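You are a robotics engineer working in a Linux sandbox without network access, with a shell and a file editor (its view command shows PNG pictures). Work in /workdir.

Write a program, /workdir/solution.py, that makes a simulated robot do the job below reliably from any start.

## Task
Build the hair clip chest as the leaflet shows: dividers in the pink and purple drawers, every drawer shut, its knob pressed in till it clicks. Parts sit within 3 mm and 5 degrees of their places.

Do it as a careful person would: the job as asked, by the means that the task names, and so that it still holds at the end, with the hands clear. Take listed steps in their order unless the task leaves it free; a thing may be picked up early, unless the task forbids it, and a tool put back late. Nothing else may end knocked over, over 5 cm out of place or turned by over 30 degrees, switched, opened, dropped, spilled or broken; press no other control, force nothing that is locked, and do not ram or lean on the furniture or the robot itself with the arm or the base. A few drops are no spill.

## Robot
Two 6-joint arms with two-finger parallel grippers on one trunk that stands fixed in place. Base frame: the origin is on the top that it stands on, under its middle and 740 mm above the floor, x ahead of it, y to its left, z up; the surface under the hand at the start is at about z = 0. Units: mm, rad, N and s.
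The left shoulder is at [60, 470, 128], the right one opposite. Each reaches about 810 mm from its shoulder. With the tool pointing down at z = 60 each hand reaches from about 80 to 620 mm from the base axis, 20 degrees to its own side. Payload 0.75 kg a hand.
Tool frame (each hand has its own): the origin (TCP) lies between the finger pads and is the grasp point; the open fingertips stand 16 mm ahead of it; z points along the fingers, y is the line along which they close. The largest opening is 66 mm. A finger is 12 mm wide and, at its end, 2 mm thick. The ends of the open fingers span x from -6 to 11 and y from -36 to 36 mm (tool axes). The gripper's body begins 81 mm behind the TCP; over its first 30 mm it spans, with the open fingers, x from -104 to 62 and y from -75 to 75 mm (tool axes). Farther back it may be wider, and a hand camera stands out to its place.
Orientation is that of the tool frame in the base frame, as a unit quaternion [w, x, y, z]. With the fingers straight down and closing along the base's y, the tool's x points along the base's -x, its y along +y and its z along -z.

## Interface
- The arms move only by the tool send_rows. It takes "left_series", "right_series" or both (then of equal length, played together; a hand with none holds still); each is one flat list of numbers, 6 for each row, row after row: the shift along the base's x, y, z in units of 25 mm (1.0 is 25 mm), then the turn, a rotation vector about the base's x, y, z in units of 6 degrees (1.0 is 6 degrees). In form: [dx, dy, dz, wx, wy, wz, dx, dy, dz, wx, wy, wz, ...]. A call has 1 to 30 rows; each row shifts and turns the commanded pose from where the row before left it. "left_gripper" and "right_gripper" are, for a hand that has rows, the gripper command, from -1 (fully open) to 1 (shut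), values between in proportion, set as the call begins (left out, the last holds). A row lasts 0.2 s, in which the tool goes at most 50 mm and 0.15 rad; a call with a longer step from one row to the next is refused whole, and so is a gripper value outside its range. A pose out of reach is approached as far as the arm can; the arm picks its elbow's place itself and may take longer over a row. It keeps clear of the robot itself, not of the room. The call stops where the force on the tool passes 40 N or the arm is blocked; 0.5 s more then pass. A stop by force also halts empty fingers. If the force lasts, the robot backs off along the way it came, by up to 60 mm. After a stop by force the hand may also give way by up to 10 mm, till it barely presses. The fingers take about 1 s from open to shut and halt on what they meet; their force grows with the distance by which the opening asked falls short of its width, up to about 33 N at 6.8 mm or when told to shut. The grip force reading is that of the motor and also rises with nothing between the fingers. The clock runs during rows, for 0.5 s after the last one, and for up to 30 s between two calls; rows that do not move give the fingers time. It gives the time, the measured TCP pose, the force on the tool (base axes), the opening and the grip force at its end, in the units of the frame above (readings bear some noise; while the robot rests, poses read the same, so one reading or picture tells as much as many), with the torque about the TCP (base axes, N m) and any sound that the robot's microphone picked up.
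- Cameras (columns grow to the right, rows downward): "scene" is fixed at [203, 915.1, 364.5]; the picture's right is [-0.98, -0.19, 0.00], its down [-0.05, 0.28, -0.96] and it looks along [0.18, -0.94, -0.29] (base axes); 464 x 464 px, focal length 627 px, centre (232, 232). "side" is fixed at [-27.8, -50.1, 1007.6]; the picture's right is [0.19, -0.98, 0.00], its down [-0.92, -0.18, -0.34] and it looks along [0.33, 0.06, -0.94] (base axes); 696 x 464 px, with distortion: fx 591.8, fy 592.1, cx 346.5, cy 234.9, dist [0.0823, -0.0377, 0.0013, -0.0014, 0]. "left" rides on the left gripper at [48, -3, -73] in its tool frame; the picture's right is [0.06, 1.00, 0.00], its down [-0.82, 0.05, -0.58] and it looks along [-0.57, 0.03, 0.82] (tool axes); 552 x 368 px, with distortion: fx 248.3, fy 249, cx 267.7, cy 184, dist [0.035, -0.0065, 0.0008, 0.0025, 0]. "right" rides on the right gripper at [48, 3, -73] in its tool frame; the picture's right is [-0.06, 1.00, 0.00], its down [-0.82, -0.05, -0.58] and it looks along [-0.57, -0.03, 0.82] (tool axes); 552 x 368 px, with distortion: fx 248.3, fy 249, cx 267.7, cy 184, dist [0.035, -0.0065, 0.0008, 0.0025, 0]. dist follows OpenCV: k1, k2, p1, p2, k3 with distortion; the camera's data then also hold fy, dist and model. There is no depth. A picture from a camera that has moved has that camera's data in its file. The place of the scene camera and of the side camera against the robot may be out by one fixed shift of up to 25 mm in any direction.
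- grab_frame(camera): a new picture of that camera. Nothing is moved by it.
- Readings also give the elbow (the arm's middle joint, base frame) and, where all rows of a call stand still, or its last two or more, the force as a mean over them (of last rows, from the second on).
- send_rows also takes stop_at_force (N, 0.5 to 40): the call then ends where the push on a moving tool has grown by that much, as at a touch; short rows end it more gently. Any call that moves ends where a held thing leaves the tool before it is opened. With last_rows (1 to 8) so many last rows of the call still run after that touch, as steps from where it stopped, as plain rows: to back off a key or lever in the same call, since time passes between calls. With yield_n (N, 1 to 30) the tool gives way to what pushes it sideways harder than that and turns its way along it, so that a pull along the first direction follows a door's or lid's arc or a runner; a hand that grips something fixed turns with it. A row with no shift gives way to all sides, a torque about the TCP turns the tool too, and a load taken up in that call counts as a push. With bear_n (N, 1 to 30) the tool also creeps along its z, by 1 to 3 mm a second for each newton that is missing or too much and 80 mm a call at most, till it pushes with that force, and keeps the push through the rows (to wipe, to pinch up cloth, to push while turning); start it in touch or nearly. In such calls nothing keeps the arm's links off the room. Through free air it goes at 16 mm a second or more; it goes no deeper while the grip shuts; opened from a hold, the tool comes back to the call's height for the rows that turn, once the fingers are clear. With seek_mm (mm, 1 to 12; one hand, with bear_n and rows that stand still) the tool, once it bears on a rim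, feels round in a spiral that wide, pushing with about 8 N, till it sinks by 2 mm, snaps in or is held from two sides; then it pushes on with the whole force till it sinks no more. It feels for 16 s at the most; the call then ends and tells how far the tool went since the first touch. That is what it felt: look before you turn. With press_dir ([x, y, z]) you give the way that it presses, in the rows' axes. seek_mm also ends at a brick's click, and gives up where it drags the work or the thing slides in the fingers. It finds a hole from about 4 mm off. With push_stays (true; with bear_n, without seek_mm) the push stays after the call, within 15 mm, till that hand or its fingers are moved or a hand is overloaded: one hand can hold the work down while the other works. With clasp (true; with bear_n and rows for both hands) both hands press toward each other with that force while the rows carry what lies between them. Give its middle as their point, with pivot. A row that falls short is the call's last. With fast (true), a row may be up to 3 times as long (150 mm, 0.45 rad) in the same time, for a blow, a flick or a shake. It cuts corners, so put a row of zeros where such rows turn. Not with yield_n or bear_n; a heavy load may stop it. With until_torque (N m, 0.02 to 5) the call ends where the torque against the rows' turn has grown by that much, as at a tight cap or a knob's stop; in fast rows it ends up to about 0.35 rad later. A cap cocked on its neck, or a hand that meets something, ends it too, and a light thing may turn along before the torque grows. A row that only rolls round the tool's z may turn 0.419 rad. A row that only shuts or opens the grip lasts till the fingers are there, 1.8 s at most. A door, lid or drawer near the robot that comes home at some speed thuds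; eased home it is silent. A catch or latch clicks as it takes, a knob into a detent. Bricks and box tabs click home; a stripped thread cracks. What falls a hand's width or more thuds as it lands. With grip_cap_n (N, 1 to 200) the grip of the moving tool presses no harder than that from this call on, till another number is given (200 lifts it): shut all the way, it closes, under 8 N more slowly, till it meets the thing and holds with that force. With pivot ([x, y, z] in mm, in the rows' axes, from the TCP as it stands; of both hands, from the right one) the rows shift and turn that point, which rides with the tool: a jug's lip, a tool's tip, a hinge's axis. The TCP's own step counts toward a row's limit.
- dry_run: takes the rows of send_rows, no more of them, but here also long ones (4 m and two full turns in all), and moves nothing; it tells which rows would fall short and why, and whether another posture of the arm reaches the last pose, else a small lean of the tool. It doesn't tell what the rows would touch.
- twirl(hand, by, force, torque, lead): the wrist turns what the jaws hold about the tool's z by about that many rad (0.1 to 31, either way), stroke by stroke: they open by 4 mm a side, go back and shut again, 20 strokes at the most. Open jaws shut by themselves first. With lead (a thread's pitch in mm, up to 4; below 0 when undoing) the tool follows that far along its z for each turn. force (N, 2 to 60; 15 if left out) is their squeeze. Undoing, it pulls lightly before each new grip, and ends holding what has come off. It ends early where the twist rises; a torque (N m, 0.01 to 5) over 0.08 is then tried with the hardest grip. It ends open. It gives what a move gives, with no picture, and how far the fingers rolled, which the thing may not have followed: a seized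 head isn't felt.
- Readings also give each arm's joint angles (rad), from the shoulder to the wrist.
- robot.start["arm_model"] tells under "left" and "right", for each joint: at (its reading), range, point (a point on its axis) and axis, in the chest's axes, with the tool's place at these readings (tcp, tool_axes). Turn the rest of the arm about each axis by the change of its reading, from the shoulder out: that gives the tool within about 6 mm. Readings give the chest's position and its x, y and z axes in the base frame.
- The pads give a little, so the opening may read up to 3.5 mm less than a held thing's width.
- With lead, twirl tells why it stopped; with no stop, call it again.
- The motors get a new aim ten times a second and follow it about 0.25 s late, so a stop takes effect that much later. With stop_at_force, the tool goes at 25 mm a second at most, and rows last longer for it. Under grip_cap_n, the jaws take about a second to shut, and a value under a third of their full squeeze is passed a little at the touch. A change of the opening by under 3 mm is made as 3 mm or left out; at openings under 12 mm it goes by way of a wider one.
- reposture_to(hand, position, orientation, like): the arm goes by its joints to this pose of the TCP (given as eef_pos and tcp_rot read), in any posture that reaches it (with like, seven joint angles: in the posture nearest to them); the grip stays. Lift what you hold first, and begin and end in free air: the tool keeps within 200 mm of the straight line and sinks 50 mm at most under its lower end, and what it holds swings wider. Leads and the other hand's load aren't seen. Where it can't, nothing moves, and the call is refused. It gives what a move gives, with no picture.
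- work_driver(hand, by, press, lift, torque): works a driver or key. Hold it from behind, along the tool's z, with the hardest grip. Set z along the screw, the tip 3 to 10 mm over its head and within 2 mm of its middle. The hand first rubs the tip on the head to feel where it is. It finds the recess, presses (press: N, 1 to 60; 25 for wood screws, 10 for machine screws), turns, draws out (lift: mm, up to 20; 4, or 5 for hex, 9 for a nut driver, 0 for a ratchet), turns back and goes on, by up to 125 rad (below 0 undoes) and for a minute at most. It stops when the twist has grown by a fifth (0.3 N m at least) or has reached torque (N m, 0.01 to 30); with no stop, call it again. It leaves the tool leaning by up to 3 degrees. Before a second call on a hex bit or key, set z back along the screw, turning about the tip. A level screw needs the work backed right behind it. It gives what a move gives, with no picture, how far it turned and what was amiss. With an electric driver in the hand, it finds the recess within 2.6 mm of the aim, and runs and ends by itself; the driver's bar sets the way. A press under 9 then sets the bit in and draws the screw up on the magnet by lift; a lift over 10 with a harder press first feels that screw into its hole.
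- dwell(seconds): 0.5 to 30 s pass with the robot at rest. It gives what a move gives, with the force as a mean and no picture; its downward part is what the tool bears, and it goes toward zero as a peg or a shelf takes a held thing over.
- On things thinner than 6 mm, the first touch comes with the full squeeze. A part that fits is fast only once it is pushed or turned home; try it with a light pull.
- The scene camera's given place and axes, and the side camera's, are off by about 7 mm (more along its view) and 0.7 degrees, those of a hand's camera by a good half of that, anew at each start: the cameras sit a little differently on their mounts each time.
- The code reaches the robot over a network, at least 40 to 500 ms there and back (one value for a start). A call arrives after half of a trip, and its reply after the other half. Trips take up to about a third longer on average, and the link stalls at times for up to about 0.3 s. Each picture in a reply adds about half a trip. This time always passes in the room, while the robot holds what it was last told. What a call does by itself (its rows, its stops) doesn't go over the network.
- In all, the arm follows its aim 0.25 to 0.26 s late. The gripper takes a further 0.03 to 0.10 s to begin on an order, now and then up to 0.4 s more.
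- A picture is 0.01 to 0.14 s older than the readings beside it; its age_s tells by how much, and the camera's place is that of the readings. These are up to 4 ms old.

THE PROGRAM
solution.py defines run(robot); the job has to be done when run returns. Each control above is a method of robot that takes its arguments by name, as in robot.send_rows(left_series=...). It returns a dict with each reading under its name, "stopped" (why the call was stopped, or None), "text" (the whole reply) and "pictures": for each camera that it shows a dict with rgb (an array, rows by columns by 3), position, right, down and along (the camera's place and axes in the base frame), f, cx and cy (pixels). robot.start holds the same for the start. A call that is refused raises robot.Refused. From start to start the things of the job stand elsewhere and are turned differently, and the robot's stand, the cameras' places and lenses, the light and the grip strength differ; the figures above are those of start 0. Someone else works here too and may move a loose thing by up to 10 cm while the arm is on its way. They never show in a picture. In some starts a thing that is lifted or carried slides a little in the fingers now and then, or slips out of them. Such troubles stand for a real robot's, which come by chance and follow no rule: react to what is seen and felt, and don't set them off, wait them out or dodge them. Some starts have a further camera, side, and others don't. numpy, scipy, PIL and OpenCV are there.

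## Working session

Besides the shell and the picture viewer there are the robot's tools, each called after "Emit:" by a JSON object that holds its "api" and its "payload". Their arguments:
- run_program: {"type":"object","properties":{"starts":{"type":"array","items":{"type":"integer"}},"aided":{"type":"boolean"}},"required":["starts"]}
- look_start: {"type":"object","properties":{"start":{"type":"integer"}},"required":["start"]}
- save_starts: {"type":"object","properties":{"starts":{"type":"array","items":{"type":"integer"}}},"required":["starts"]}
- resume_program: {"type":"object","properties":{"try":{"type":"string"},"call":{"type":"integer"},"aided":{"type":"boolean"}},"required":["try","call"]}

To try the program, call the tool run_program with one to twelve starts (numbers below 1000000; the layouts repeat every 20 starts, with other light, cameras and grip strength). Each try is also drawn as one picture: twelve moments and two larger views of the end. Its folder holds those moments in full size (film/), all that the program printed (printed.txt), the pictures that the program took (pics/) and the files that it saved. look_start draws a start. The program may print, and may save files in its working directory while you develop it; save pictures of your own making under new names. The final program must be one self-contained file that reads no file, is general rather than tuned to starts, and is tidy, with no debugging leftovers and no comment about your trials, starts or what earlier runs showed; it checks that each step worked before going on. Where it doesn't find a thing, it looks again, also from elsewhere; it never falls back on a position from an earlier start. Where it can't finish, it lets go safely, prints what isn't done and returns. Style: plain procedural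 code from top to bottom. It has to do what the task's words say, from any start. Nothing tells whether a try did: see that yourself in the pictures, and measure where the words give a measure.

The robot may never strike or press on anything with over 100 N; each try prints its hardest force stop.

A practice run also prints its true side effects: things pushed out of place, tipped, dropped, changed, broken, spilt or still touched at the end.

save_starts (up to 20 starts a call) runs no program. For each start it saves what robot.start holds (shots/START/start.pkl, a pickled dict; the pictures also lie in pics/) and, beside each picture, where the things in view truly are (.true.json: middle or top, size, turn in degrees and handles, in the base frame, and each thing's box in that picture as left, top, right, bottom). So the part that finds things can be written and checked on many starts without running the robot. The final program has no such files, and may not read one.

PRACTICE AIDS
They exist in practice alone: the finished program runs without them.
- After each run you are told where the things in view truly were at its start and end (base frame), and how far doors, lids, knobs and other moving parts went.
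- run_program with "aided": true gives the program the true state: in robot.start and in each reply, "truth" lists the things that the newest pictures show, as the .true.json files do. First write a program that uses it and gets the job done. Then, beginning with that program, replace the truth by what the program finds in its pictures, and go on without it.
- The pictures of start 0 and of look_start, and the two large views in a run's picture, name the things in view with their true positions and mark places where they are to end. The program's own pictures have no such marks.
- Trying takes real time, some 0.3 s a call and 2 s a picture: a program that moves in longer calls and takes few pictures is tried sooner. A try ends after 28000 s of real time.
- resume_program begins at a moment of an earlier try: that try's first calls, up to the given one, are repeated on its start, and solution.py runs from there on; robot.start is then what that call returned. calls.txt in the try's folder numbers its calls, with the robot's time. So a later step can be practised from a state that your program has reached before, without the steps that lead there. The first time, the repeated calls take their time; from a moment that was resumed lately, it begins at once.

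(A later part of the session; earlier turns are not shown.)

Emit:
{"api": "run_program", "payload": {"starts": [80,81,84,87,89,90,91,93,95,96,97,98]}}

```text
start 80: the program ran to its end; ended at 1489 s after 692 calls; force stops 0; side effects: none; picture: runs/042_start80/film.png
truly, at the start (base frame, mm): clip chest base middle [416.0, 27.0, 32.0], turned 11.0 degrees; chest tier middle [307.0, 385.0, 27.0], turned -90.0 degrees; chest tier middle [439.0, 385.0, 27.0], turned -90.0 degrees; chest top middle [454.0, 228.0, 22.0], turned -90.0 degrees; purple chest drawer middle [428.0, -230.0, 21.0], turned -90.0 degrees; white drawer divider middle [366.0, 283.0, 19.0], turned 0.0 degrees; purple chest drawer middle [308.0, -144.0, 21.0], turned -90.0 degrees; white drawer divider middle [366.0, 248.0, 19.0], turned 0.0 degrees; green chest drawer middle [308.0, -316.0, 21.0], turned -90.0 degrees; green chest drawer middle [428.0, -144.0, 21.0], turned -90.0 degrees; pink chest drawer middle [308.0, -230.0, 21.0], turned -90.0 degrees; white drawer divider middle [366.0, 213.0, 19.0], turned 0.0 degrees; pink chest drawer middle [428.0, -316.0, 21.0], turned -90.0 degrees; white drawer divider middle [366.0, 178.0, 19.0], turned 0.0 degrees; drawer knob middle [275.0, 270.0, 16.0], turned 90.0 degrees; drawer knob middle [275.0, 230.0, 16.0], turned 90.0 degrees
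truly, at the end (base frame, mm): clip chest base middle [349.0, -1.0, 32.0], turned -91.0 degrees; chest tier middle [349.0, -1.0, 80.0], turned -91.0 degrees; chest tier middle [349.0, -1.0, 119.0], turned -91.0 degrees; chest top middle [349.0, 0.0, 153.0], turned 89.0 degrees; purple chest drawer middle [346.0, -33.0, 39.0], turned -91.0 degrees; white drawer divider middle [349.0, -32.0, 118.0], turned -91.0 degrees; purple chest drawer middle [348.0, 30.0, 39.0], turned -91.0 degrees; white drawer divider middle [350.0, 32.0, 118.0], turned -91.0 degrees; green chest drawer middle [346.0, -33.0, 78.0], turned -91.0 degrees; green chest drawer middle [348.0, 31.0, 78.0], turned -91.0 degrees; pink chest drawer middle [348.0, 31.0, 117.0], turned -91.0 degrees; white drawer divider middle [349.0, -32.0, 40.0], turned 89.0 degrees; pink chest drawer middle [346.0, -32.0, 117.0], turned -91.0 degrees; white drawer divider middle [351.0, 31.0, 40.0], turned -91.0 degrees; drawer knob middle [294.0, -31.0, 117.0], turned -91.0 degrees; drawer knob middle [294.0, -31.0, 78.0], turned 89.0 degrees
Trouble: pink 1 is not where it was

start 81: the program ran to its end; ended at 1608 s after 716 calls; force stops 0; side effects: none; picture: runs/042_start81/film.png
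truly, at the start (base frame, mm): clip chest base middle [383.0, 27.0, 32.0], turned -76.0 degrees; chest tier middle [307.0, 385.0, 27.0], turned -90.0 degrees; chest tier middle [439.0, 385.0, 27.0], turned -90.0 degrees; chest top middle [454.0, 228.0, 22.0], turned -90.0 degrees; purple chest drawer middle [431.0, -226.0, 21.0], turned -89.0 degrees; white drawer divider middle [366.0, 283.0, 19.0], turned 0.0 degrees; purple chest drawer middle [309.0, -142.0, 21.0], turned -89.0 degrees; white drawer divider middle [366.0, 248.0, 19.0], turned 0.0 degrees; green chest drawer middle [312.0, -314.0, 21.0], turned -89.0 degrees; green chest drawer middle [429.0, -140.0, 21.0], turned -89.0 degrees; pink chest drawer middle [311.0, -228.0, 21.0], turned -89.0 degrees; white drawer divider middle [366.0, 213.0, 19.0], turned 0.0 degrees; pink chest drawer middle [432.0, -312.0, 21.0], turned -89.0 degrees; white drawer divider middle [366.0, 178.0, 19.0], turned 0.0 degrees; drawer knob middle [275.0, 270.0, 16.0], turned 90.0 degrees; drawer knob middle [275.0, 230.0, 16.0], turned 90.0 degrees
truly, at the end (base frame, mm): clip chest base middle [347.0, 5.0, 32.0], turned -91.0 degrees; chest tier middle [348.0, 5.0, 80.0], turned -91.0 degrees; chest tier middle [348.0, 5.0, 119.0], turned -91.0 degrees; chest top middle [348.0, 5.0, 153.0], turned 89.0 degrees; purple chest drawer middle [344.0, -27.0, 39.0], turned -91.0 degrees; white drawer divider middle [348.0, -27.0, 118.0], turned 88.0 degrees; purple chest drawer middle [346.0, 36.0, 39.0], turned -91.0 degrees; white drawer divider middle [349.0, 37.0, 118.0], turned -91.0 degrees; green chest drawer middle [345.0, -26.0, 78.0], turned -91.0 degrees; green chest drawer middle [346.0, 37.0, 78.0],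 turned -91.0 degrees; pink chest drawer middle [346.0, 37.0, 117.0], turned -91.0 degrees; white drawer divider middle [347.0, -27.0, 40.0], turned -92.0 degrees; pink chest drawer middle [345.0, -27.0, 117.0], turned -91.0 degrees; white drawer divider middle [349.0, 37.0, 40.0], turned -91.0 degrees; drawer knob middle [293.0, -25.0, 117.0], turned -91.0 degrees; drawer knob middle [293.0, -25.0, 78.0], turned 89.0 degrees
Trouble: stopped in row 8 (left hand): the held thing left the tool; the commanded pose is now the measured one

start 84: the program ran to its end; ended at 1342 s after 700 calls; force stops 0; side effects: none; picture: runs/042_start84/film.png
truly, at the start (base frame, mm): clip chest base middle [401.0, 36.0, 32.0], turned -166.0 degrees; chest tier middle [307.0, 385.0, 27.0], turned -90.0 degrees; chest tier middle [439.0, 385.0, 27.0], turned -90.0 degrees; chest top middle [454.0, 228.0, 22.0], turned -90.0 degrees; purple chest drawer middle [435.0, -258.0, 21.0], turned -88.0 degrees; white drawer divider middle [366.0, 283.0, 19.0], turned 0.0 degrees; purple chest drawer middle [312.0, -176.0, 21.0], turned -88.0 degrees; white drawer divider middle [366.0, 248.0, 19.0], turned 0.0 degrees; green chest drawer middle [318.0, -348.0, 21.0], turned -88.0 degrees; green chest drawer middle [432.0, -172.0, 21.0], turned -88.0 degrees; pink chest drawer middle [315.0, -262.0, 21.0], turned -88.0 degrees; white drawer divider middle [366.0, 213.0, 19.0], turned 0.0 degrees; pink chest drawer middle [438.0, -344.0, 21.0], turned -88.0 degrees; white drawer divider middle [366.0, 178.0, 19.0], turned 0.0 degrees; drawer knob middle [275.0, 270.0, 16.0], turned 90.0 degrees; drawer knob middle [275.0, 230.0, 16.0], turned 90.0 degrees
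truly, at the end (base frame, mm): clip chest base middle [344.0, 1.0, 32.0], turned -89.0 degrees; chest tier middle [345.0, 1.0, 80.0], turned -89.0 degrees; chest tier middle [345.0, 1.0, 119.0], turned -89.0 degrees; chest top middle [345.0, 1.0, 153.0], turned 91.0 degrees; purple chest drawer middle [342.0, -31.0, 39.0], turned -89.0 degrees; white drawer divider middle [346.0, -30.0, 118.0], turned -89.0 degrees; purple chest drawer middle [342.0, 33.0, 39.0], turned -89.0 degrees; white drawer divider middle [345.0, 32.0, 118.0], turned -89.0 degrees; green chest drawer middle [343.0, -31.0, 78.0], turned -89.0 degrees; green chest drawer middle [342.0, 32.0, 78.0], turned -89.0 degrees; pink chest drawer middle [342.0, 32.0, 117.0], turned -89.0 degrees; white drawer divider middle [345.0, -31.0, 40.0], turned -90.0 degrees; pink chest drawer middle [343.0, -30.0, 117.0], turned -89.0 degrees; white drawer divider middle [345.0, 33.0, 40.0], turned -89.0 degrees; drawer knob middle [291.0, -31.0, 117.0], turned -89.0 degrees; drawer knob middle [291.0, -31.0, 78.0], turned 91.0 degrees

start 87: the program ran to its end; ended at 1517 s after 690 calls; force stops 0; side effects: none; picture: runs/042_start87/film.png
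truly, at the start (base frame, mm): clip chest base middle [382.0, 32.0, 32.0], turned -167.0 degrees; chest tier middle [307.0, 385.0, 27.0], turned -90.0 degrees; chest tier middle [439.0, 385.0, 27.0], turned -90.0 degrees; chest top middle [454.0, 228.0, 22.0], turned -90.0 degrees; purple chest drawer middle [421.0, -236.0, 21.0], turned -91.0 degrees; white drawer divider middle [366.0, 283.0, 19.0], turned 0.0 degrees; purple chest drawer middle [303.0, -148.0, 21.0], turned -91.0 degrees; white drawer divider middle [366.0, 248.0, 19.0], turned 0.0 degrees; green chest drawer middle [300.0, -320.0, 21.0], turned -91.0 degrees; green chest drawer middle [423.0, -150.0, 21.0], turned -91.0 degrees; pink chest drawer middle [301.0, -234.0, 21.0], turned -91.0 degrees; white drawer divider middle [366.0, 213.0, 19.0], turned 0.0 degrees; pink chest drawer middle [420.0, -322.0, 21.0], turned -91.0 degrees; white drawer divider middle [366.0, 178.0, 19.0], turned 0.0 degrees; drawer knob middle [275.0, 270.0, 16.0], turned 90.0 degrees; drawer knob middle [275.0, 230.0, 16.0], turned 90.0 degrees
truly, at the end (base frame, mm): clip chest base middle [347.0, 5.0, 32.0], turned -90.0 degrees; chest tier middle [347.0, 5.0, 80.0], turned -90.0 degrees; chest tier middle [347.0, 4.0, 119.0], turned -90.0 degrees; chest top middle [347.0, 4.0, 153.0], turned 90.0 degrees; purple chest drawer middle [344.0, -27.0, 39.0], turned -90.0 degrees; white drawer divider middle [348.0, -27.0, 118.0], turned -90.0 degrees; purple chest drawer middle [344.0, 36.0, 39.0], turned -90.0 degrees; white drawer divider middle [347.0, 37.0, 118.0], turned -90.0 degrees; green chest drawer middle [345.0, -27.0, 78.0], turned -90.0 degrees; green chest drawer middle [345.0, 36.0, 78.0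], turned -90.0 degrees; pink chest drawer middle [344.0, 36.0, 117.0], turned -90.0 degrees; white drawer divider middle [347.0, -27.0, 40.0], turned -90.0 degrees; pink chest drawer middle [345.0, -27.0, 117.0], turned -90.0 degrees; white drawer divider middle [347.0, 37.0, 40.0], turned -90.0 degrees; drawer knob middle [293.0, -27.0, 117.0], turned -90.0 degrees; drawer knob middle [293.0, -27.0, 78.0], turned -90.0 degrees

start 89: the program ran to its end; ended at 1568 s after 771 calls; force stops 0; side effects: none; picture: runs/042_start89/film.png
truly, at the start (base frame, mm): clip chest base middle [369.0, 22.0, 32.0], turned 36.0 degrees; chest tier middle [306.0, 405.0, 27.0], turned -1.0 degrees; chest tier middle [439.0, 385.0, 27.0], turned -90.0 degrees; chest top middle [454.0, 228.0, 22.0], turned -90.0 degrees; purple chest drawer middle [422.0, -247.0, 21.0], turned -85.0 degrees; white drawer divider middle [366.0, 283.0, 19.0], turned 0.0 degrees; purple chest drawer middle [295.0, -171.0, 21.0], turned -85.0 degrees; white drawer divider middle [366.0, 248.0, 19.0], turned 0.0 degrees; green chest drawer middle [309.0, -343.0, 21.0], turned -85.0 degrees; green chest drawer middle [414.0, -161.0, 21.0], turned -85.0 degrees; pink chest drawer middle [302.0, -257.0, 21.0], turned -85.0 degrees; white drawer divider middle [366.0, 213.0, 19.0], turned 0.0 degrees; pink chest drawer middle [429.0, -333.0, 21.0], turned -85.0 degrees; white drawer divider middle [366.0, 178.0, 19.0], turned 0.0 degrees; drawer knob middle [322.0, 314.0, 12.0], turned 32.0 degrees; drawer knob middle [289.0, 320.0, 12.0], turned 68.0 degrees
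truly, at the end (base frame, mm): clip chest base middle [338.0, -2.0, 32.0], turned -90.0 degrees; chest tier middle [338.0, -2.0, 80.0], turned -90.0 degrees; chest tier middle [339.0, -2.0, 119.0], turned -90.0 degrees; chest top middle [339.0, -2.0, 153.0], turned 91.0 degrees; purple chest drawer middle [336.0, -34.0, 39.0], turned -90.0 degrees; white drawer divider middle [340.0, -33.0, 118.0], turned -90.0 degrees; purple chest drawer middle [336.0, 29.0, 39.0], turned -90.0 degrees; white drawer divider middle [339.0, 30.0, 118.0], turned 90.0 degrees; green chest drawer middle [336.0, -33.0, 78.0], turned -90.0 degrees; green chest drawer middle [336.0, 30.0, 78.0], turned -90.0 degrees; pink chest drawer middle [336.0, 30.0, 117.0], turned -90.0 degrees; white drawer divider middle [339.0, -34.0, 40.0], turned 90.0 degrees; pink chest drawer middle [337.0, -34.0, 117.0], turned -90.0 degrees; drawer knob middle [285.0, -34.0, 117.0], turned 90.0 degrees; drawer knob middle [284.0, 30.0, 117.0], turned 90.0 degrees; drawer knob middle [284.0, -35.0, 39.0], turned -90.0 degrees
Trouble: green 2 is not where it was

start 90: the program ran to its end; ended at 1049 s after 480 calls; force stops 0; side effects: none; picture: runs/042_start90/film.png
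truly, at the start (base frame, mm): clip chest base middle [390.0, -69.0, 32.0], turned -167.0 degrees; chest tier middle [307.0, 285.0, 27.0], turned -90.0 degrees; chest tier middle [439.0, 285.0, 27.0], turned -90.0 degrees; chest top middle [454.0, 128.0, 22.0], turned -90.0 degrees; purple chest drawer middle [439.0, -347.0, 21.0], turned -90.0 degrees; white drawer divider middle [366.0, 183.0, 19.0], turned 0.0 degrees; purple chest drawer middle [319.0, -260.0, 21.0], turned -90.0 degrees; white drawer divider middle [366.0, 148.0, 19.0], turned 0.0 degrees; green chest drawer middle [318.0, -432.0, 21.0], turned -90.0 degrees; green chest drawer middle [439.0, -261.0, 21.0], turned -90.0 degrees; pink chest drawer middle [319.0, -346.0, 21.0], turned -90.0 degrees; white drawer divider middle [366.0, 113.0, 19.0], turned 0.0 degrees; pink chest drawer middle [438.0, -433.0, 21.0], turned -90.0 degrees; white drawer divider middle [366.0, 78.0, 19.0], turned 0.0 degrees; drawer knob middle [275.0, 170.0, 16.0], turned 90.0 degrees; drawer knob middle [275.0, 130.0, 16.0], turned 90.0 degrees
truly, at the end (base frame, mm): clip chest base middle [314.0, -144.0, 32.0], turned -132.0 degrees; chest tier middle [314.0, -144.0, 80.0], turned -132.0 degrees; chest tier middle [314.0, -144.0, 119.0], turned -132.0 degrees; chest top middle [455.0, 128.0, 22.0], turned -90.0 degrees; purple chest drawer middle [291.0, -166.0, 39.0], turned -132.0 degrees; white drawer divider middle [367.0, 183.0, 19.0], turned 0.0 degrees; purple chest drawer middle [333.0, -119.0, 39.0], turned -132.0 degrees; white drawer divider middle [334.0, -120.0, 118.0], turned 48.0 degrees; green chest drawer middle [291.0, -166.0, 78.0], turned -132.0 degrees; green chest drawer middle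 [333.0, -119.0, 78.0], turned -132.0 degrees; pink chest drawer middle [333.0, -118.0, 117.0], turned -132.0 degrees; white drawer divider middle [293.0, -167.0, 40.0], turned 48.0 degrees; pink chest drawer middle [292.0, -166.0, 117.0], turned -132.0 degrees; white drawer divider middle [335.0, -121.0, 40.0], turned 48.0 degrees; drawer knob middle [276.0, 170.0, 16.0], turned 90.0 degrees; drawer knob middle [276.0, 130.0, 16.0], turned 90.0 degrees
Trouble: divider 1 can't be lined up
Trouble: tier 2 does not go down
Trouble: divider 3 is out of reach
Trouble: divider 3 is out of reach
Trouble: divider 3 is out of reach
Trouble: divider 3 is out of reach
Trouble: divider 3 is out of reach
Not done: their dividers, top, knobs

start 91: the program ran to its end; ended at 1641 s after 870 calls; force stops 0; side effects: none; picture: runs/042_start91/film.png
truly, at the start (base frame, mm): clip chest base middle [338.0, 28.0, 32.0], turned -96.0 degrees; chest tier middle [257.0, 385.0, 27.0], turned -90.0 degrees; chest tier middle [389.0, 385.0, 27.0], turned -90.0 degrees; chest top middle [404.0, 228.0, 22.0], turned -90.0 degrees; purple chest drawer middle [381.0, -267.0, 21.0], turned -87.0 degrees; white drawer divider middle [316.0, 283.0, 19.0], turned 0.0 degrees; purple chest drawer middle [257.0, -188.0, 21.0], turned -87.0 degrees; white drawer divider middle [316.0, 248.0, 19.0], turned 0.0 degrees; green chest drawer middle [266.0, -360.0, 21.0], turned -87.0 degrees; green chest drawer middle [376.0, -182.0, 21.0], turned -87.0 degrees; pink chest drawer middle [261.0, -274.0, 21.0], turned -87.0 degrees; white drawer divider middle [316.0, 213.0, 19.0], turned 0.0 degrees; pink chest drawer middle [386.0, -353.0, 21.0], turned -87.0 degrees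; white drawer divider middle [316.0, 178.0, 19.0], turned 0.0 degrees; drawer knob middle [225.0, 270.0, 16.0], turned 90.0 degrees; drawer knob middle [225.0, 230.0, 16.0], turned 90.0 degrees
truly, at the end (base frame, mm): clip chest base middle [337.0, 2.0, 32.0], turned -91.0 degrees; chest tier middle [338.0, 2.0, 80.0], turned -91.0 degrees; chest tier middle [338.0, 3.0, 119.0], turned -91.0 degrees; chest top middle [338.0, 3.0, 153.0], turned 89.0 degrees; purple chest drawer middle [334.0, -29.0, 39.0], turned -92.0 degrees; white drawer divider middle [338.0, -29.0, 118.0], turned -91.0 degrees; purple chest drawer middle [336.0, 34.0, 39.0], turned -91.0 degrees; white drawer divider middle [339.0, 35.0, 118.0], turned -91.0 degrees; green chest drawer middle [334.0, -29.0, 78.0], turned -92.0 degrees; green chest drawer middle [336.0, 34.0, 78.0], turned -91.0 degrees; pink chest drawer middle [336.0, 34.0, 117.0], turned -91.0 degrees; white drawer divider middle [337.0, -30.0, 40.0], turned 88.0 degrees; pink chest drawer middle [335.0, -29.0, 117.0], turned -91.0 degrees; white drawer divider middle [339.0, 34.0, 40.0], turned -91.0 degrees; drawer knob middle [284.0, 35.0, 117.0], turned 89.0 degrees; drawer knob middle [284.0, 35.0, 78.0], turned 89.0 degrees
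Trouble: base is not where it was
Trouble: stopped in row 7 (left hand): the held thing left the tool; the commanded pose is now the measured one
Trouble: tier 2 does not go down
Trouble: stopped in row 7 (left hand): the held thing left the tool; the commanded pose is now the measured one

start 93: the program ran to its end; ended at 1395 s after 743 calls; force stops 0; side effects: none; picture: runs/042_start93/film.png
truly, at the start (base frame, mm): clip chest base middle [372.0, 16.0, 32.0], turned 148.0 degrees; chest tier middle [307.0, 385.0, 27.0], turned -90.0 degrees; chest tier middle [439.0, 385.0, 27.0], turned -90.0 degrees; chest top middle [454.0, 228.0, 22.0], turned -90.0 degrees; purple chest drawer middle [423.0, -262.0, 21.0], turned -91.0 degrees; white drawer divider middle [366.0, 283.0, 19.0], turned 0.0 degrees; purple chest drawer middle [305.0, -173.0, 21.0], turned -91.0 degrees; white drawer divider middle [366.0, 248.0, 19.0], turned 0.0 degrees; green chest drawer middle [301.0, -345.0, 21.0], turned -91.0 degrees; green chest drawer middle [425.0, -176.0, 21.0], turned -91.0 degrees; pink chest drawer middle [303.0, -259.0, 21.0], turned -91.0 degrees; white drawer divider middle [366.0, 213.0, 19.0], turned 0.0 degrees; pink chest drawer middle [421.0, -348.0, 21.0], turned -91.0 degrees; white drawer divider middle [366.0, 178.0, 19.0], turned 0.0 degrees; drawer knob middle [275.0, 270.0, 16.0], turned 90.0 degrees; drawer knob middle [275.0, 230.0, 16.0], turned 90.0 degrees
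truly, at the end (base frame, mm): clip chest base middle [346.0, 0.0, 32.0], turned -90.0 degrees; chest tier middle [346.0, 0.0, 80.0], turned -90.0 degrees; chest tier middle [346.0, 1.0, 119.0], turned -90.0 degrees; chest top middle [346.0, 1.0, 153.0], turned 90.0 degrees; purple chest drawer middle [344.0, -31.0, 39.0], turned -89.0 degrees; white drawer divider middle [347.0, -31.0, 118.0], turned 91.0 degrees; purple chest drawer middle [343.0, 32.0, 39.0], turned -89.0 degrees; green chest drawer middle [344.0, -31.0, 78.0], turned -90.0 degrees; green chest drawer middle [344.0, 33.0, 78.0], turned -90.0 degrees; pink chest drawer middle [344.0, 32.0, 117.0], turned -90.0 degrees; pink chest drawer middle [344.0, -31.0, 117.0], turned -90.0 degrees; white drawer divider middle [346.0, 33.0, 40.0], turned 91.0 degrees; drawer knob middle [292.0, -31.0, 117.0], turned 90.0 degrees; drawer knob middle [292.0, -31.0, 78.0], turned -90.0 degrees; drawer knob middle [291.0, 32.0, 39.0], turned -89.0 degrees; drawer knob middle [292.0, 32.0, 117.0], turned -90.0 degrees
Trouble: divider 1 can't be lined up
Trouble: divider 1 can't be lined up

start 95: the program ran to its end; ended at 1624 s after 835 calls; force stops 0; side effects: none; picture: runs/042_start95/film.png
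truly, at the start (base frame, mm): clip chest base middle [375.0, 14.0, 32.0], turned -23.0 degrees; chest tier middle [307.0, 385.0, 27.0], turned -90.0 degrees; chest tier middle [439.0, 385.0, 27.0], turned -90.0 degrees; chest top middle [454.0, 228.0, 22.0], turned -90.0 degrees; purple chest drawer middle [425.0, -235.0, 21.0], turned -91.0 degrees; white drawer divider middle [366.0, 283.0, 19.0], turned 0.0 degrees; purple chest drawer middle [307.0, -147.0, 21.0], turned -91.0 degrees; white drawer divider middle [366.0, 248.0, 19.0], turned 0.0 degrees; green chest drawer middle [304.0, -319.0, 21.0], turned -91.0 degrees; green chest drawer middle [427.0, -149.0, 21.0], turned -91.0 degrees; pink chest drawer middle [305.0, -233.0, 21.0], turned -91.0 degrees; white drawer divider middle [366.0, 213.0, 19.0], turned 0.0 degrees; pink chest drawer middle [424.0, -321.0, 21.0], turned -91.0 degrees; white drawer divider middle [366.0, 178.0, 19.0], turned 0.0 degrees; drawer knob middle [275.0, 270.0, 16.0], turned 90.0 degrees; drawer knob middle [275.0, 230.0, 16.0], turned 90.0 degrees
truly, at the end (base frame, mm): clip chest base middle [348.0, 0.0, 32.0], turned -90.0 degrees; chest tier middle [348.0, 0.0, 80.0], turned -89.0 degrees; chest tier middle [348.0, 0.0, 119.0], turned -89.0 degrees; chest top middle [349.0, 1.0, 153.0], turned 91.0 degrees; purple chest drawer middle [346.0, -31.0, 39.0], turned -89.0 degrees; white drawer divider middle [348.0, 32.0, 118.0], turned 91.0 degrees; purple chest drawer middle [345.0, 32.0, 39.0], turned -90.0 degrees; white drawer divider middle [349.0, -31.0, 40.0], turned 91.0 degrees; green chest drawer middle [346.0, -31.0, 78.0], turned -89.0 degrees; green chest drawer middle [346.0, 32.0, 78.0], turned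 -89.0 degrees; pink chest drawer middle [345.0, 31.0, 117.0], turned -89.0 degrees; white drawer divider middle [349.0, -31.0, 118.0], turned 91.0 degrees; pink chest drawer middle [346.0, -31.0, 117.0], turned -89.0 degrees; white drawer divider middle [348.0, 32.0, 40.0], turned 90.0 degrees; drawer knob middle [295.0, -32.0, 117.0], turned 91.0 degrees; drawer knob middle [294.0, -32.0, 78.0], turned 91.0 degrees
Trouble: green 2 is not where it was
Trouble: divider 2 is out of reach
Trouble: divider 2 can't be lined up
Trouble: something is in the way of knob 6
Trouble: something is in the way of knob 6
Trouble: something is in the way of knob 6
Trouble: something is in the way of knob 6
Trouble: something is in the way of knob 6
Not done: knobs

start 96: the program ran to its end; ended at 1489 s after 734 calls; force stops 0; side effects: none; picture: runs/042_start96/film.png
truly, at the start (base frame, mm): clip chest base middle [407.0, 51.0, 32.0], turned -2.0 degrees; chest tier middle [307.0, 385.0, 27.0], turned -90.0 degrees; chest tier middle [439.0, 385.0, 27.0], turned -90.0 degrees; chest top middle [454.0, 228.0, 22.0], turned -90.0 degrees; purple chest drawer middle [432.0, -260.0, 21.0], turned -91.0 degrees; white drawer divider middle [366.0, 283.0, 19.0], turned 0.0 degrees; purple chest drawer middle [313.0, -173.0, 21.0], turned -91.0 degrees; white drawer divider middle [366.0, 248.0, 19.0], turned 0.0 degrees; green chest drawer middle [311.0, -345.0, 21.0], turned -91.0 degrees; green chest drawer middle [433.0, -174.0, 21.0], turned -91.0 degrees; pink chest drawer middle [312.0, -259.0, 21.0], turned -91.0 degrees; white drawer divider middle [366.0, 213.0, 19.0], turned 0.0 degrees; pink chest drawer middle [431.0, -346.0, 21.0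], turned -91.0 degrees; white drawer divider middle [366.0, 178.0, 19.0], turned 0.0 degrees; drawer knob middle [275.0, 270.0, 16.0], turned 90.0 degrees; drawer knob middle [275.0, 230.0, 16.0], turned 90.0 degrees
truly, at the end (base frame, mm): clip chest base middle [336.0, -1.0, 32.0], turned -89.0 degrees; chest tier middle [336.0, -1.0, 80.0], turned -89.0 degrees; chest tier middle [337.0, -1.0, 119.0], turned -89.0 degrees; chest top middle [337.0, -1.0, 153.0], turned 91.0 degrees; purple chest drawer middle [334.0, -33.0, 39.0], turned -89.0 degrees; white drawer divider middle [338.0, -33.0, 118.0], turned 91.0 degrees; purple chest drawer middle [333.0, 30.0, 39.0], turned -89.0 degrees; white drawer divider middle [337.0, 31.0, 118.0], turned -89.0 degrees; green chest drawer middle [334.0, -33.0, 78.0], turned -89.0 degrees; green chest drawer middle [334.0, 31.0, 78.0], turned -89.0 degrees; pink chest drawer middle [334.0, 31.0, 117.0], turned -90.0 degrees; white drawer divider middle [337.0, -33.0, 40.0], turned -89.0 degrees; pink chest drawer middle [335.0, -32.0, 117.0], turned -89.0 degrees; white drawer divider middle [336.0, 31.0, 40.0], turned -89.0 degrees; drawer knob middle [283.0, -33.0, 117.0], turned -89.0 degrees; drawer knob middle [282.0, -33.0, 78.0], turned -89.0 degrees

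start 97: the program ran to its end; ended at 1388 s after 690 calls; force stops 0; side effects: none; picture: runs/042_start97/film.png
truly, at the start (base frame, mm): clip chest base middle [402.0, -74.0, 32.0], turned -100.0 degrees; chest tier middle [307.0, 285.0, 27.0], turned -90.0 degrees; chest tier middle [439.0, 285.0, 27.0], turned -90.0 degrees; chest top middle [454.0, 128.0, 22.0], turned -90.0 degrees; purple chest drawer middle [430.0, -373.0, 21.0], turned -89.0 degrees; white drawer divider middle [366.0, 183.0, 19.0], turned 0.0 degrees; purple chest drawer middle [308.0, -290.0, 21.0], turned -89.0 degrees; white drawer divider middle [366.0, 148.0, 19.0], turned 0.0 degrees; green chest drawer middle [312.0, -462.0, 21.0], turned -89.0 degrees; green chest drawer middle [428.0, -287.0, 21.0], turned -89.0 degrees; pink chest drawer middle [310.0, -376.0, 21.0], turned -89.0 degrees; white drawer divider middle [366.0, 113.0, 19.0], turned 0.0 degrees; pink chest drawer middle [432.0, -459.0, 21.0], turned -89.0 degrees; white drawer divider middle [366.0, 78.0, 19.0], turned 0.0 degrees; drawer knob middle [275.0, 170.0, 16.0], turned 90.0 degrees; drawer knob middle [275.0, 130.0, 16.0], turned 90.0 degrees
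truly, at the end (base frame, mm): clip chest base middle [329.0, -72.0, 32.0], turned -111.0 degrees; chest tier middle [329.0, -72.0, 80.0], turned -111.0 degrees; chest tier middle [328.0, -72.0, 119.0], turned -111.0 degrees; chest top middle [328.0, -72.0, 153.0], turned -111.0 degrees; purple chest drawer middle [316.0, -100.0, 39.0], turned -110.0 degrees; white drawer divider middle [318.0, -102.0, 118.0], turned 69.0 degrees; purple chest drawer middle [338.0, -41.0, 39.0], turned -110.0 degrees; white drawer divider middle [340.0, -42.0, 118.0], turned 70.0 degrees; green chest drawer middle [315.0, -100.0, 78.0], turned -110.0 degrees; green chest drawer middle [337.0, -41.0, 78.0], turned -111.0 degrees; pink chest drawer middle [337.0, -41.0, 117.0], turned -110.0 degrees; white drawer divider middle [319.0, -101.0, 40.0], turned 70.0 degrees; pink chest drawer middle [315.0, -100.0, 117.0], turned -110.0 degrees; white drawer divider middle [341.0, -42.0, 40.0], turned 69.0 degrees; drawer knob middle [266.0, -82.0, 117.0], turned -110.0 degrees; drawer knob middle [267.0, -82.0, 78.0], turned 70.0 degrees

start 98: the program ran to its end; ended at 1331 s after 706 calls; force stops 0; side effects: none; picture: runs/042_start98/film.png
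truly, at the start (base frame, mm): clip chest base middle [360.0, 8.0, 32.0], turned -154.0 degrees; chest tier middle [307.0, 385.0, 27.0], turned -90.0 degrees; chest tier middle [439.0, 385.0, 27.0], turned -90.0 degrees; chest top middle [454.0, 228.0, 22.0], turned -90.0 degrees; purple chest drawer middle [431.0, -245.0, 21.0], turned -86.0 degrees; white drawer divider middle [366.0, 283.0, 19.0], turned 0.0 degrees; purple chest drawer middle [304.0, -169.0, 21.0], turned -86.0 degrees; white drawer divider middle [366.0, 248.0, 19.0], turned 0.0 degrees; green chest drawer middle [318.0, -340.0, 21.0], turned -86.0 degrees; green chest drawer middle [424.0, -159.0, 21.0], turned -86.0 degrees; pink chest drawer middle [311.0, -254.0, 21.0], turned -86.0 degrees; white drawer divider middle [366.0, 213.0, 19.0], turned 0.0 degrees; pink chest drawer middle [438.0, -331.0, 21.0], turned -86.0 degrees; white drawer divider middle [366.0, 178.0, 19.0], turned 0.0 degrees; drawer knob middle [275.0, 270.0, 16.0], turned 90.0 degrees; drawer knob middle [275.0, 230.0, 16.0], turned 90.0 degrees
truly, at the end (base frame, mm): clip chest base middle [347.0, -1.0, 32.0], turned -90.0 degrees; chest tier middle [347.0, -1.0, 80.0], turned -90.0 degrees; chest tier middle [347.0, 0.0, 119.0], turned -90.0 degrees; chest top middle [348.0, 0.0, 153.0], turned 90.0 degrees; purple chest drawer middle [344.0, -32.0, 39.0], turned -90.0 degrees; white drawer divider middle [348.0, -32.0, 118.0], turned -90.0 degrees; purple chest drawer middle [344.0, 31.0, 39.0], turned -90.0 degrees; white drawer divider middle [348.0, 32.0, 118.0], turned -90.0 degrees; green chest drawer middle [344.0, -32.0, 78.0], turned -90.0 degrees; green chest drawer middle [345.0, 31.0, 78.0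], turned -90.0 degrees; pink chest drawer middle [345.0, 32.0, 117.0], turned -90.0 degrees; white drawer divider middle [347.0, -31.0, 40.0], turned 90.0 degrees; pink chest drawer middle [345.0, -32.0, 117.0], turned -90.0 degrees; white drawer divider middle [348.0, 31.0, 40.0], turned -90.0 degrees; drawer knob middle [293.0, -32.0, 117.0], turned -90.0 degrees; drawer knob middle [292.0, -32.0, 78.0], turned 90.0 degrees
Trouble: stopped in row 8 (right hand): the held thing left the tool; the commanded pose is now the measured one
```

```bash
cd /workdir; ls; ls runs | tail -30; wc -l src/*; for s in 80 81 84 87 89 90 91 93 95 96 97 98; do echo -n "$s: "; grep -c "heard: snap" runs/042_start$s/out.txt; done
```

```text
__pycache__
all_truth.txt
dev
pics
runs
shots
solution.py
src
src_029
src_037
src_041
src_042
start0
v
037_start53
037_start56
037_start57
038_start56
039_start49
040_start40
041_start61
041_start62
041_start63
041_start65
041_start66
041_start68
041_start69
041_start72
041_start74
041_start75
041_start78
041_start79
042_start80
042_start81
042_start84
042_start87
042_start89
042_start90
042_start91
042_start93
042_start95
042_start96
042_start97
042_start98
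   87 src/a_geo.py
  286 src/b_arm.py
  100 src/c_model.py
  291 src/d_vis.py
  365 src/e_filter.py
  369 src/f_hands.py
  471 src/g_steps.py
 1969 total
80: 6
81: 6
84: 6
87: 6
89: 6
90: 0
91: 6
93: 6
95: 5
96: 6
97: 6
98: 6
```

```bash
cd /workdir; cat src/a_geo.py src/b_arm.py
```

```text
"""Builds the hair clip chest in the order of its leaflet.

Every part has a model of its edges. The hand cameras fit these models, and one Kalman filter
keeps the parts' poses together with the errors of the arms' joints and the cameras' mounts.
Units are mm, rad and N unless a name says degrees; poses are 4 x 4 matrices.
"""
import cv2
import numpy as np
from scipy.spatial.transform import Rotation

X, Y, Z = np.eye(3)
DOWN = np.diag([-1.0, 1.0, -1.0, 1.0])
PAD = np.array([3.0, 0.0, 12.0])


class Trouble(Exception):
    """A step did not work out."""


class Blocked(Trouble):
    """Something keeps the fingers from a part."""


# ---------------------------------------------------------------- geometry

def pose(position=(0, 0, 0), turn=(0, 0, 0)):
    T = np.eye(4)
    T[:3, :3] = cv2.Rodrigues(np.array(turn, float))[0]
    T[:3, 3] = position
    return T


def shift(x=0.0, y=0.0, z=0.0):
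    return pose((x, y, z))


def spin(axis, degrees):
    return pose(turn=axis * np.radians(degrees))


def inverse(T):
    out = np.eye(4)
    out[:3, :3] = T[:3, :3].T
    out[:3, 3] = -T[:3, :3].T @ T[:3, 3]
    return out


def carry(T, points):
    return np.asarray(points, float) @ T[:3, :3].T + T[:3, 3]


def turn_of(T):
    return Rotation.from_matrix(T[:3, :3]).as_rotvec()


def nudge(T, step):
    """T after a small shift and turn in its own axes."""
    return T @ pose(step[:3], step[3:])


def step_to(A, B):
    """The shift and turn, in A's axes, that take A to B."""
    D = inverse(A) @ B
    return np.r_[D[:3, 3], turn_of(D)]


def adjoint(T):
    A = np.zeros((6, 6))
    A[:3, :3] = A[3:, 3:] = T[:3, :3]
    A[:3, 3:] = np.cross(T[:3, 3], T[:3, :3].T).T
    return A


def heading(T):
    return np.degrees(np.arctan2(T[1, 0], T[0, 0]))


def wrap(degrees):
    return (degrees + 180) % 360 - 180


def unit(v):
    return v / (np.linalg.norm(v, axis=-1, keepdims=True) + 1e-12)


def norm(v):
    return float(np.linalg.norm(v))


# ---------------------------------------------------------------- arms

JOINTS = [0, 1, 3, 4, 5, 6]
STIFFNESS = np.array([230.0, 280.0, 270.0, 48.0, 80.0, 10.0])
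LOCAL_ERROR = 0.0013
arms = {}
sounds = []


def chain(hand, q):
    """The tool's pose, and the joints' axes and places, at the joint angles q."""
    arm = arms[hand]
    T = shift(z=arm["trunk"])
    axes, places = np.zeros((6, 3)), np.zeros((6, 3))
    for j in range(6):
        axes[j] = T[:3, :3] @ arm["axes"][j]
        places[j] = carry(T, arm["places"][j])
        joint = pose(turn=arm["axes"][j] * (q[j] - arm["home"][j]))
        joint[:3, 3] = arm["places"][j] - joint[:3, :3] @ arm["places"][j]
        T = T @ joint
    return T @ arm["tool"], axes, places


def jacobian(hand, q):
    """The tool's pose, and how the joints shift and turn it in its own axes."""
    T, axes, places = chain(hand, q)
    return T, np.r_[(np.cross(axes, T[:3, 3] - places) @ T[:3, :3]).T, (axes @ T[:3, :3]).T]


def weight_torque(hand, q):
    """Roughly what the arm's own weight puts on each joint, in N m."""
    T, axes, p = chain(hand, q)
    masses = [(1, 0.79, (p[1] + 2 * p[2]) / 3), (2, 0.32, (p[2] + p[3]) / 2), (3, 0.41, (p[3] + p[4]) / 2),
              (4, 0.12, (p[4] + p[5]) / 2), (5, 0.7, carry(T, (-10, 0, -110)))]
    torque = np.zeros(6)
    for link, mass, middle in masses:
        torque[:link + 1] += mass * 0.00981 * (np.cross(middle - p, -Z) * axes).sum(1)[:link + 1]
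    return torque


def local_share(hand, q):
    """How much of the joint error found at the last look still holds at q."""
    return 0.93 * np.exp(-norm(q - arms[hand]["looked"]) / 0.6)


def joint_error(hand, q):
    arm = arms[hand]
    return arm["offset"] + arm["flex"] * weight_torque(hand, q) + arm["local"] * local_share(hand, q)


def true_joints(hand):
    return arms[hand]["q"] + joint_error(hand, arms[hand]["q"])


def tool(hand):
    """Where the tool truly is, as far as the filter knows."""
    return chain(hand, true_joints(hand))[0]


def solve(hand, goal, q=None):
    """Joint angles that put the tool at goal (near q if given), or None."""
    if q is None:
        reach = carry(goal, (0, 0, -200)) - arms[hand]["places"][0]
        sign = arms[hand]["axes"][0][2]
        q = np.array([np.arctan2(reach[1], reach[0]) * sign, 0.1, 1.5, 0.0, 1.4, 0.0])
        across = inverse(chain(hand, q)[0]) @ goal
        roll = np.arctan2(across[1, 0] - across[0, 1], across[0, 0] + across[1, 1])
        q[5] = roll * jacobian(hand, q)[1][5, 5]
    q = q.copy()
    for _ in range(40):
        T, J = jacobian(hand, q)
        step = np.linalg.lstsq(J, step_to(T, goal), rcond=1e-7)[0]
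        q += step / max(1.0, np.abs(step).max() / 0.3)
        if np.abs(step).max() < 1e-5:
            q[5] = (q[5] + np.pi) % (2 * np.pi) - np.pi
            return q if norm(step_to(T, goal)) < 0.1 else None
    return None


def read_pose(reply, hand):
    w, x, y, z = reply[hand + "_tcp_rot"]
    return pose(reply[hand + "_eef_pos"], Rotation.from_quat([x, y, z, w]).as_rotvec())


def take_readings(reply):
    """Joins the coarse joint readings and the finer pose reading of each arm."""
    for hand, arm in arms.items():
        q = np.array(reply[hand + "_joint angles"])[JOINTS]
        T, J = jacobian(hand, q)
        weight = 1 / np.array([0.13] * 3 + [0.0008] * 3)
        A = np.r_[J * weight[:, None], np.eye(6) / 0.0006]
        b = np.r_[step_to(T, read_pose(reply, hand)) * weight, np.zeros(6)]
        arm["q"] = q + np.linalg.lstsq(A, b, rcond=None)[0]
        arm["width"] = reply[hand + "_width"]
    sounds.extend(line for line in reply["text"].split("\n") if line.startswith("heard"))


def set_up_arms(start):
    for hand in ("left", "right"):
        model = start["arm_model"][hand]
        tip = pose(model["tcp"], turn_of(np.array(model["tool_axes"]).T))
        arms[hand] = dict(axes=unit(np.array(model["axis"])[JOINTS]), places=np.array(model["point"])[JOINTS],
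                          home=np.array(model["at"])[JOINTS], limits=np.array(model["range"])[JOINTS],
                          tool=tip, trunk=round(start["chest position"][2]), offset=np.zeros(6), flex=np.zeros(6),
                          local=np.zeros(6), looked=np.zeros(6), trim=np.zeros(6), way_out=[], leaning=None)
    take_readings(start)


def friction(hand, q):
    """The middle and the half width of the lead that the command needs to move each joint."""
    load = weight_torque(hand, q)[1]
    middle = np.array([0, -0.002 - 0.003 * load, -0.0055, 0, -0.001, 0]) + arms[hand]["trim"]
    return middle, np.array([0.0025, 0.0085 + 0.0015 * abs(load), 0.0075, 0.0025, 0.004, 0.0025])


def send_rows(robot, hand, series, **options):
    """One call. A stop or a row that falls short leaves the command in doubt, and is trouble."""
    reply = robot.send_rows(**{hand + "_series": series}, **options)
    take_readings(reply)
    if reply["stopped"] or "out of reach" in reply["text"]:
        arms[hand]["command"] = chain(hand, arms[hand]["q"])[0]
        raise Trouble(reply["stopped"] or "the arm fell short")
    return reply


def send(robot, hand, commands):
    """Sends joint commands as rows of tool steps. Returns the last reply."""
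    arm = arms[hand]
    rows, last = [], arm["command"]
    for q in commands:
        T = chain(hand, q)[0]
        row = np.r_[(T[:3, 3] - last[:3, 3]) / 25, np.degrees(turn_of(T @ inverse(last))) / 6]
        pieces = int(max(norm(row[:3]) / 1.9, norm(row[3:]) / 1.35)) + 1
        rows += [row / pieces] * pieces
        last = T
    arm["command"] = last
    for first in range(0, len(rows), 30):
        series = [float(v) for v in np.ravel(rows[first:first + 30])]
        reply = send_rows(robot, hand, series)
    return reply


def drive(robot, hand, path, origin=None):
    """Follows a path of joint readings, leading each joint by its friction, and relaxes at the end.

    In free air, what is missed at the end trims the next command. A path from a given origin may touch things.
    """
    arm = arms[hand]
    commands, last = [], arm["q"] if origin is None else origin
    for q in path:
        middle, half = friction(hand, q)
        sense = np.sign(q - last) * (np.abs(q - last) > 2e-4)
        last = np.where(sense != 0, q, last)
        commands.append(q + middle + sense * half)
    reply = send(robot, hand, commands + [commands[-1]] * 2 + [path[-1] + middle])
    if origin is None:
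        log('    fr d', hand, *np.r_[path[-1], sense, (path[-1] - arm["q"]) * 1000, arm["trim"] * 1000].round(2))
        arm["trim"] += 0.6 * np.clip(path[-1] - arm["q"], -0.01, 0.01) * (sense != 0)
    return reply


def inch(robot, hand, miss):
    """Makes up a small miss (tool axes) with waist, elbow and wrist. The command only shifts, which it does exactly."""
    arm = arms[hand]
    q, J = arm["q"], jacobian(hand, arm["q"])[1]
    moved, idle = [0, 2, 4], [1, 3, 5]
    step = np.zeros(6)
    step[moved] = np.linalg.solve(J[:3, moved].T @ J[:3, moved] + 900 * np.eye(3), J[:3, moved].T @ miss)
    sense = np.sign(step) * (np.abs(step) * np.linalg.norm(J[:3], axis=0) > 0.15)
    middle, half = friction(hand, q)
    now = solve(hand, arm["command"], q)
    commands = []
    for lead in (sense * half, sense * half, 0):
        change = q + step + middle + lead - now
        change[idle] = -np.linalg.solve(J[3:, idle].T @ J[3:, idle] + 0.01 * np.eye(3), J[3:, idle].T @ J[3:, moved] @ change[moved])
        commands.append(now + change)
    send(robot, hand, commands)
    log('    fr i', hand, *np.r_[q, sense, (q + step - arm["q"]) * 1000, arm["trim"] * 1000].round(2))
    arm["trim"] += 0.8 * np.clip(q + step - arm["q"], -0.006, 0.006) * (sense != 0)


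def readings_for(hand, q):
    """What the joints read when they truly stand at q."""
    return q - joint_error(hand, q - arms[hand]["offset"])


def line(hand, q, goals, pace):
    """True joint angles along straight lines from q through the goals, at most pace mm apart."""
    path = []
    for goal in goals:
        T = chain(hand, q)[0]
        turn = step_to(T, goal)[3:]
        count = int(max(norm(goal[:3, 3] - T[:3, 3]), norm(turn) * 250) / pace) + 1
        for f in np.arange(1, count + 1) / count:
            between = T @ pose(turn=turn * f)
            between[:3, 3] += (goal[:3, 3] - T[:3, 3]) * f
            q = solve(hand, between, q)
            if q is None:
                raise Trouble("a pose on the way is out of reach")
            path.append(q)
    return path


def move(robot, hand, *goals, pace=20.0):
    return drive(robot, hand, [readings_for(hand, q) for q in line(hand, true_joints(hand), goals, pace)])


def press(robot, hand, *goals, pace=2.0):
    """Aims at the goals in turn, from the first on. The soft joints give about 1 mm for each N."""
    q = solve(hand, goals[0], true_joints(hand))
    if q is None:
        raise Trouble("a pose is out of reach")
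    return drive(robot, hand, [readings_for(hand, p) for p in line(hand, q, goals[1:], pace)], readings_for(hand, q))


def bear(robot, hand, q, start, end):
    """With the tool resting on something at the readings q, changes its push (N, base axes) from start to end."""
    T, J = jacobian(hand, q)
    middle, half = friction(hand, q)
    forces = np.linspace(start, end, int(norm(end - start) / 2.5) + 2)[1:]
    leads = np.r_[forces, forces[-1:]] @ T[:3, :3] @ J[:3] / 1000 / STIFFNESS
    return send(robot, hand, q + middle + leads + np.clip(leads / 2, -half, half))


def wipe(robot, hand, step, force):
    """Shifts the tool by a small step while it pushes with the force (both in base axes)."""
    q = arms[hand]["q"]
    T, J = jacobian(hand, q)
    middle, half = friction(hand, q)
    change = np.linalg.solve(J, np.r_[step @ T[:3, :3], 0, 0, 0])
    lead = force @ T[:3, :3] @ J[:3] / 1000 / STIFFNESS
    lead += middle + np.clip(half * change / 0.002 + lead / 2, -half, half)
    send(robot, hand, [q + lead + change * f for f in np.r_[np.linspace(0, 1, int(norm(step)) + 2), 1]])


def strain(hand, *poses):
    """How near the poses bring the arm to its limits: 0 when at ease, infinite when out of reach."""
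    total, limits = 0.0, arms[hand]["limits"]
    for T in poses:
        q = solve(hand, T)
        if q is None:
            return np.inf
        reading, elbow = readings_for(hand, q), chain(hand, q)[2][2]
        room = np.r_[reading - limits[:, 0], limits[:, 1] - reading, reading[2] - 0.45, reading[4] - 0.1, (elbow[1] + 505) / 100]
        if room.min() < 0.08:
            return np.inf
        total += (np.maximum(0, 1 - room / 0.45) ** 2).sum()
    return total


def settle(robot, hand, goal, within=0.5, point=(0, 0, 0)):
    """Brings a point of the tool to where the goal has it, unless something is in the way. Returns how far off it is."""
    trim, last = arms[hand]["trim"].copy(), np.inf
    for tries_left in range(5, -1, -1):
        miss = carry(inverse(tool(hand)) @ goal, point) - point
        log('    settle', miss)
        if norm(miss) > 3 and norm(miss - last) < 1.2:
            arms[hand]["trim"] = trim
            break
        if norm(miss) < within or not tries_left:
            break
        if norm(miss) > 2.5 or norm(step_to(tool(hand), goal)[3:]) > 0.012:
            move(robot, hand, goal)
        else:
            inch(robot, hand, miss)
        last = miss
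    return norm(miss)


def set_grip(robot, hand, width):
    """Asks for an opening in mm, 0 for the full squeeze, and waits for the fingers."""
    if abs(arms[hand]["width"] - width) > 2:
        rows = 1 + int(abs(arms[hand]["width"] - width) / 16)
        send_rows(robot, hand, [0.0] * 6 * rows, **{hand + "_gripper": 1 - width / 33})


def take_command(robot, hand):
    """Gives the arm its present pose outright, so that its command is known from then on."""
    q = arms[hand]["q"]
    T = chain(hand, q + friction(hand, q)[0])[0]
    x, y, z, w = Rotation.from_matrix(T[:3, :3]).as_quat()
    take_readings(robot.reposture_to(hand=hand, position=T[:3, 3].tolist(), orientation=[w, x, y, z],
                                     like=np.insert(q, 2, 0.0).tolist()))
    arms[hand]["command"] = T
```

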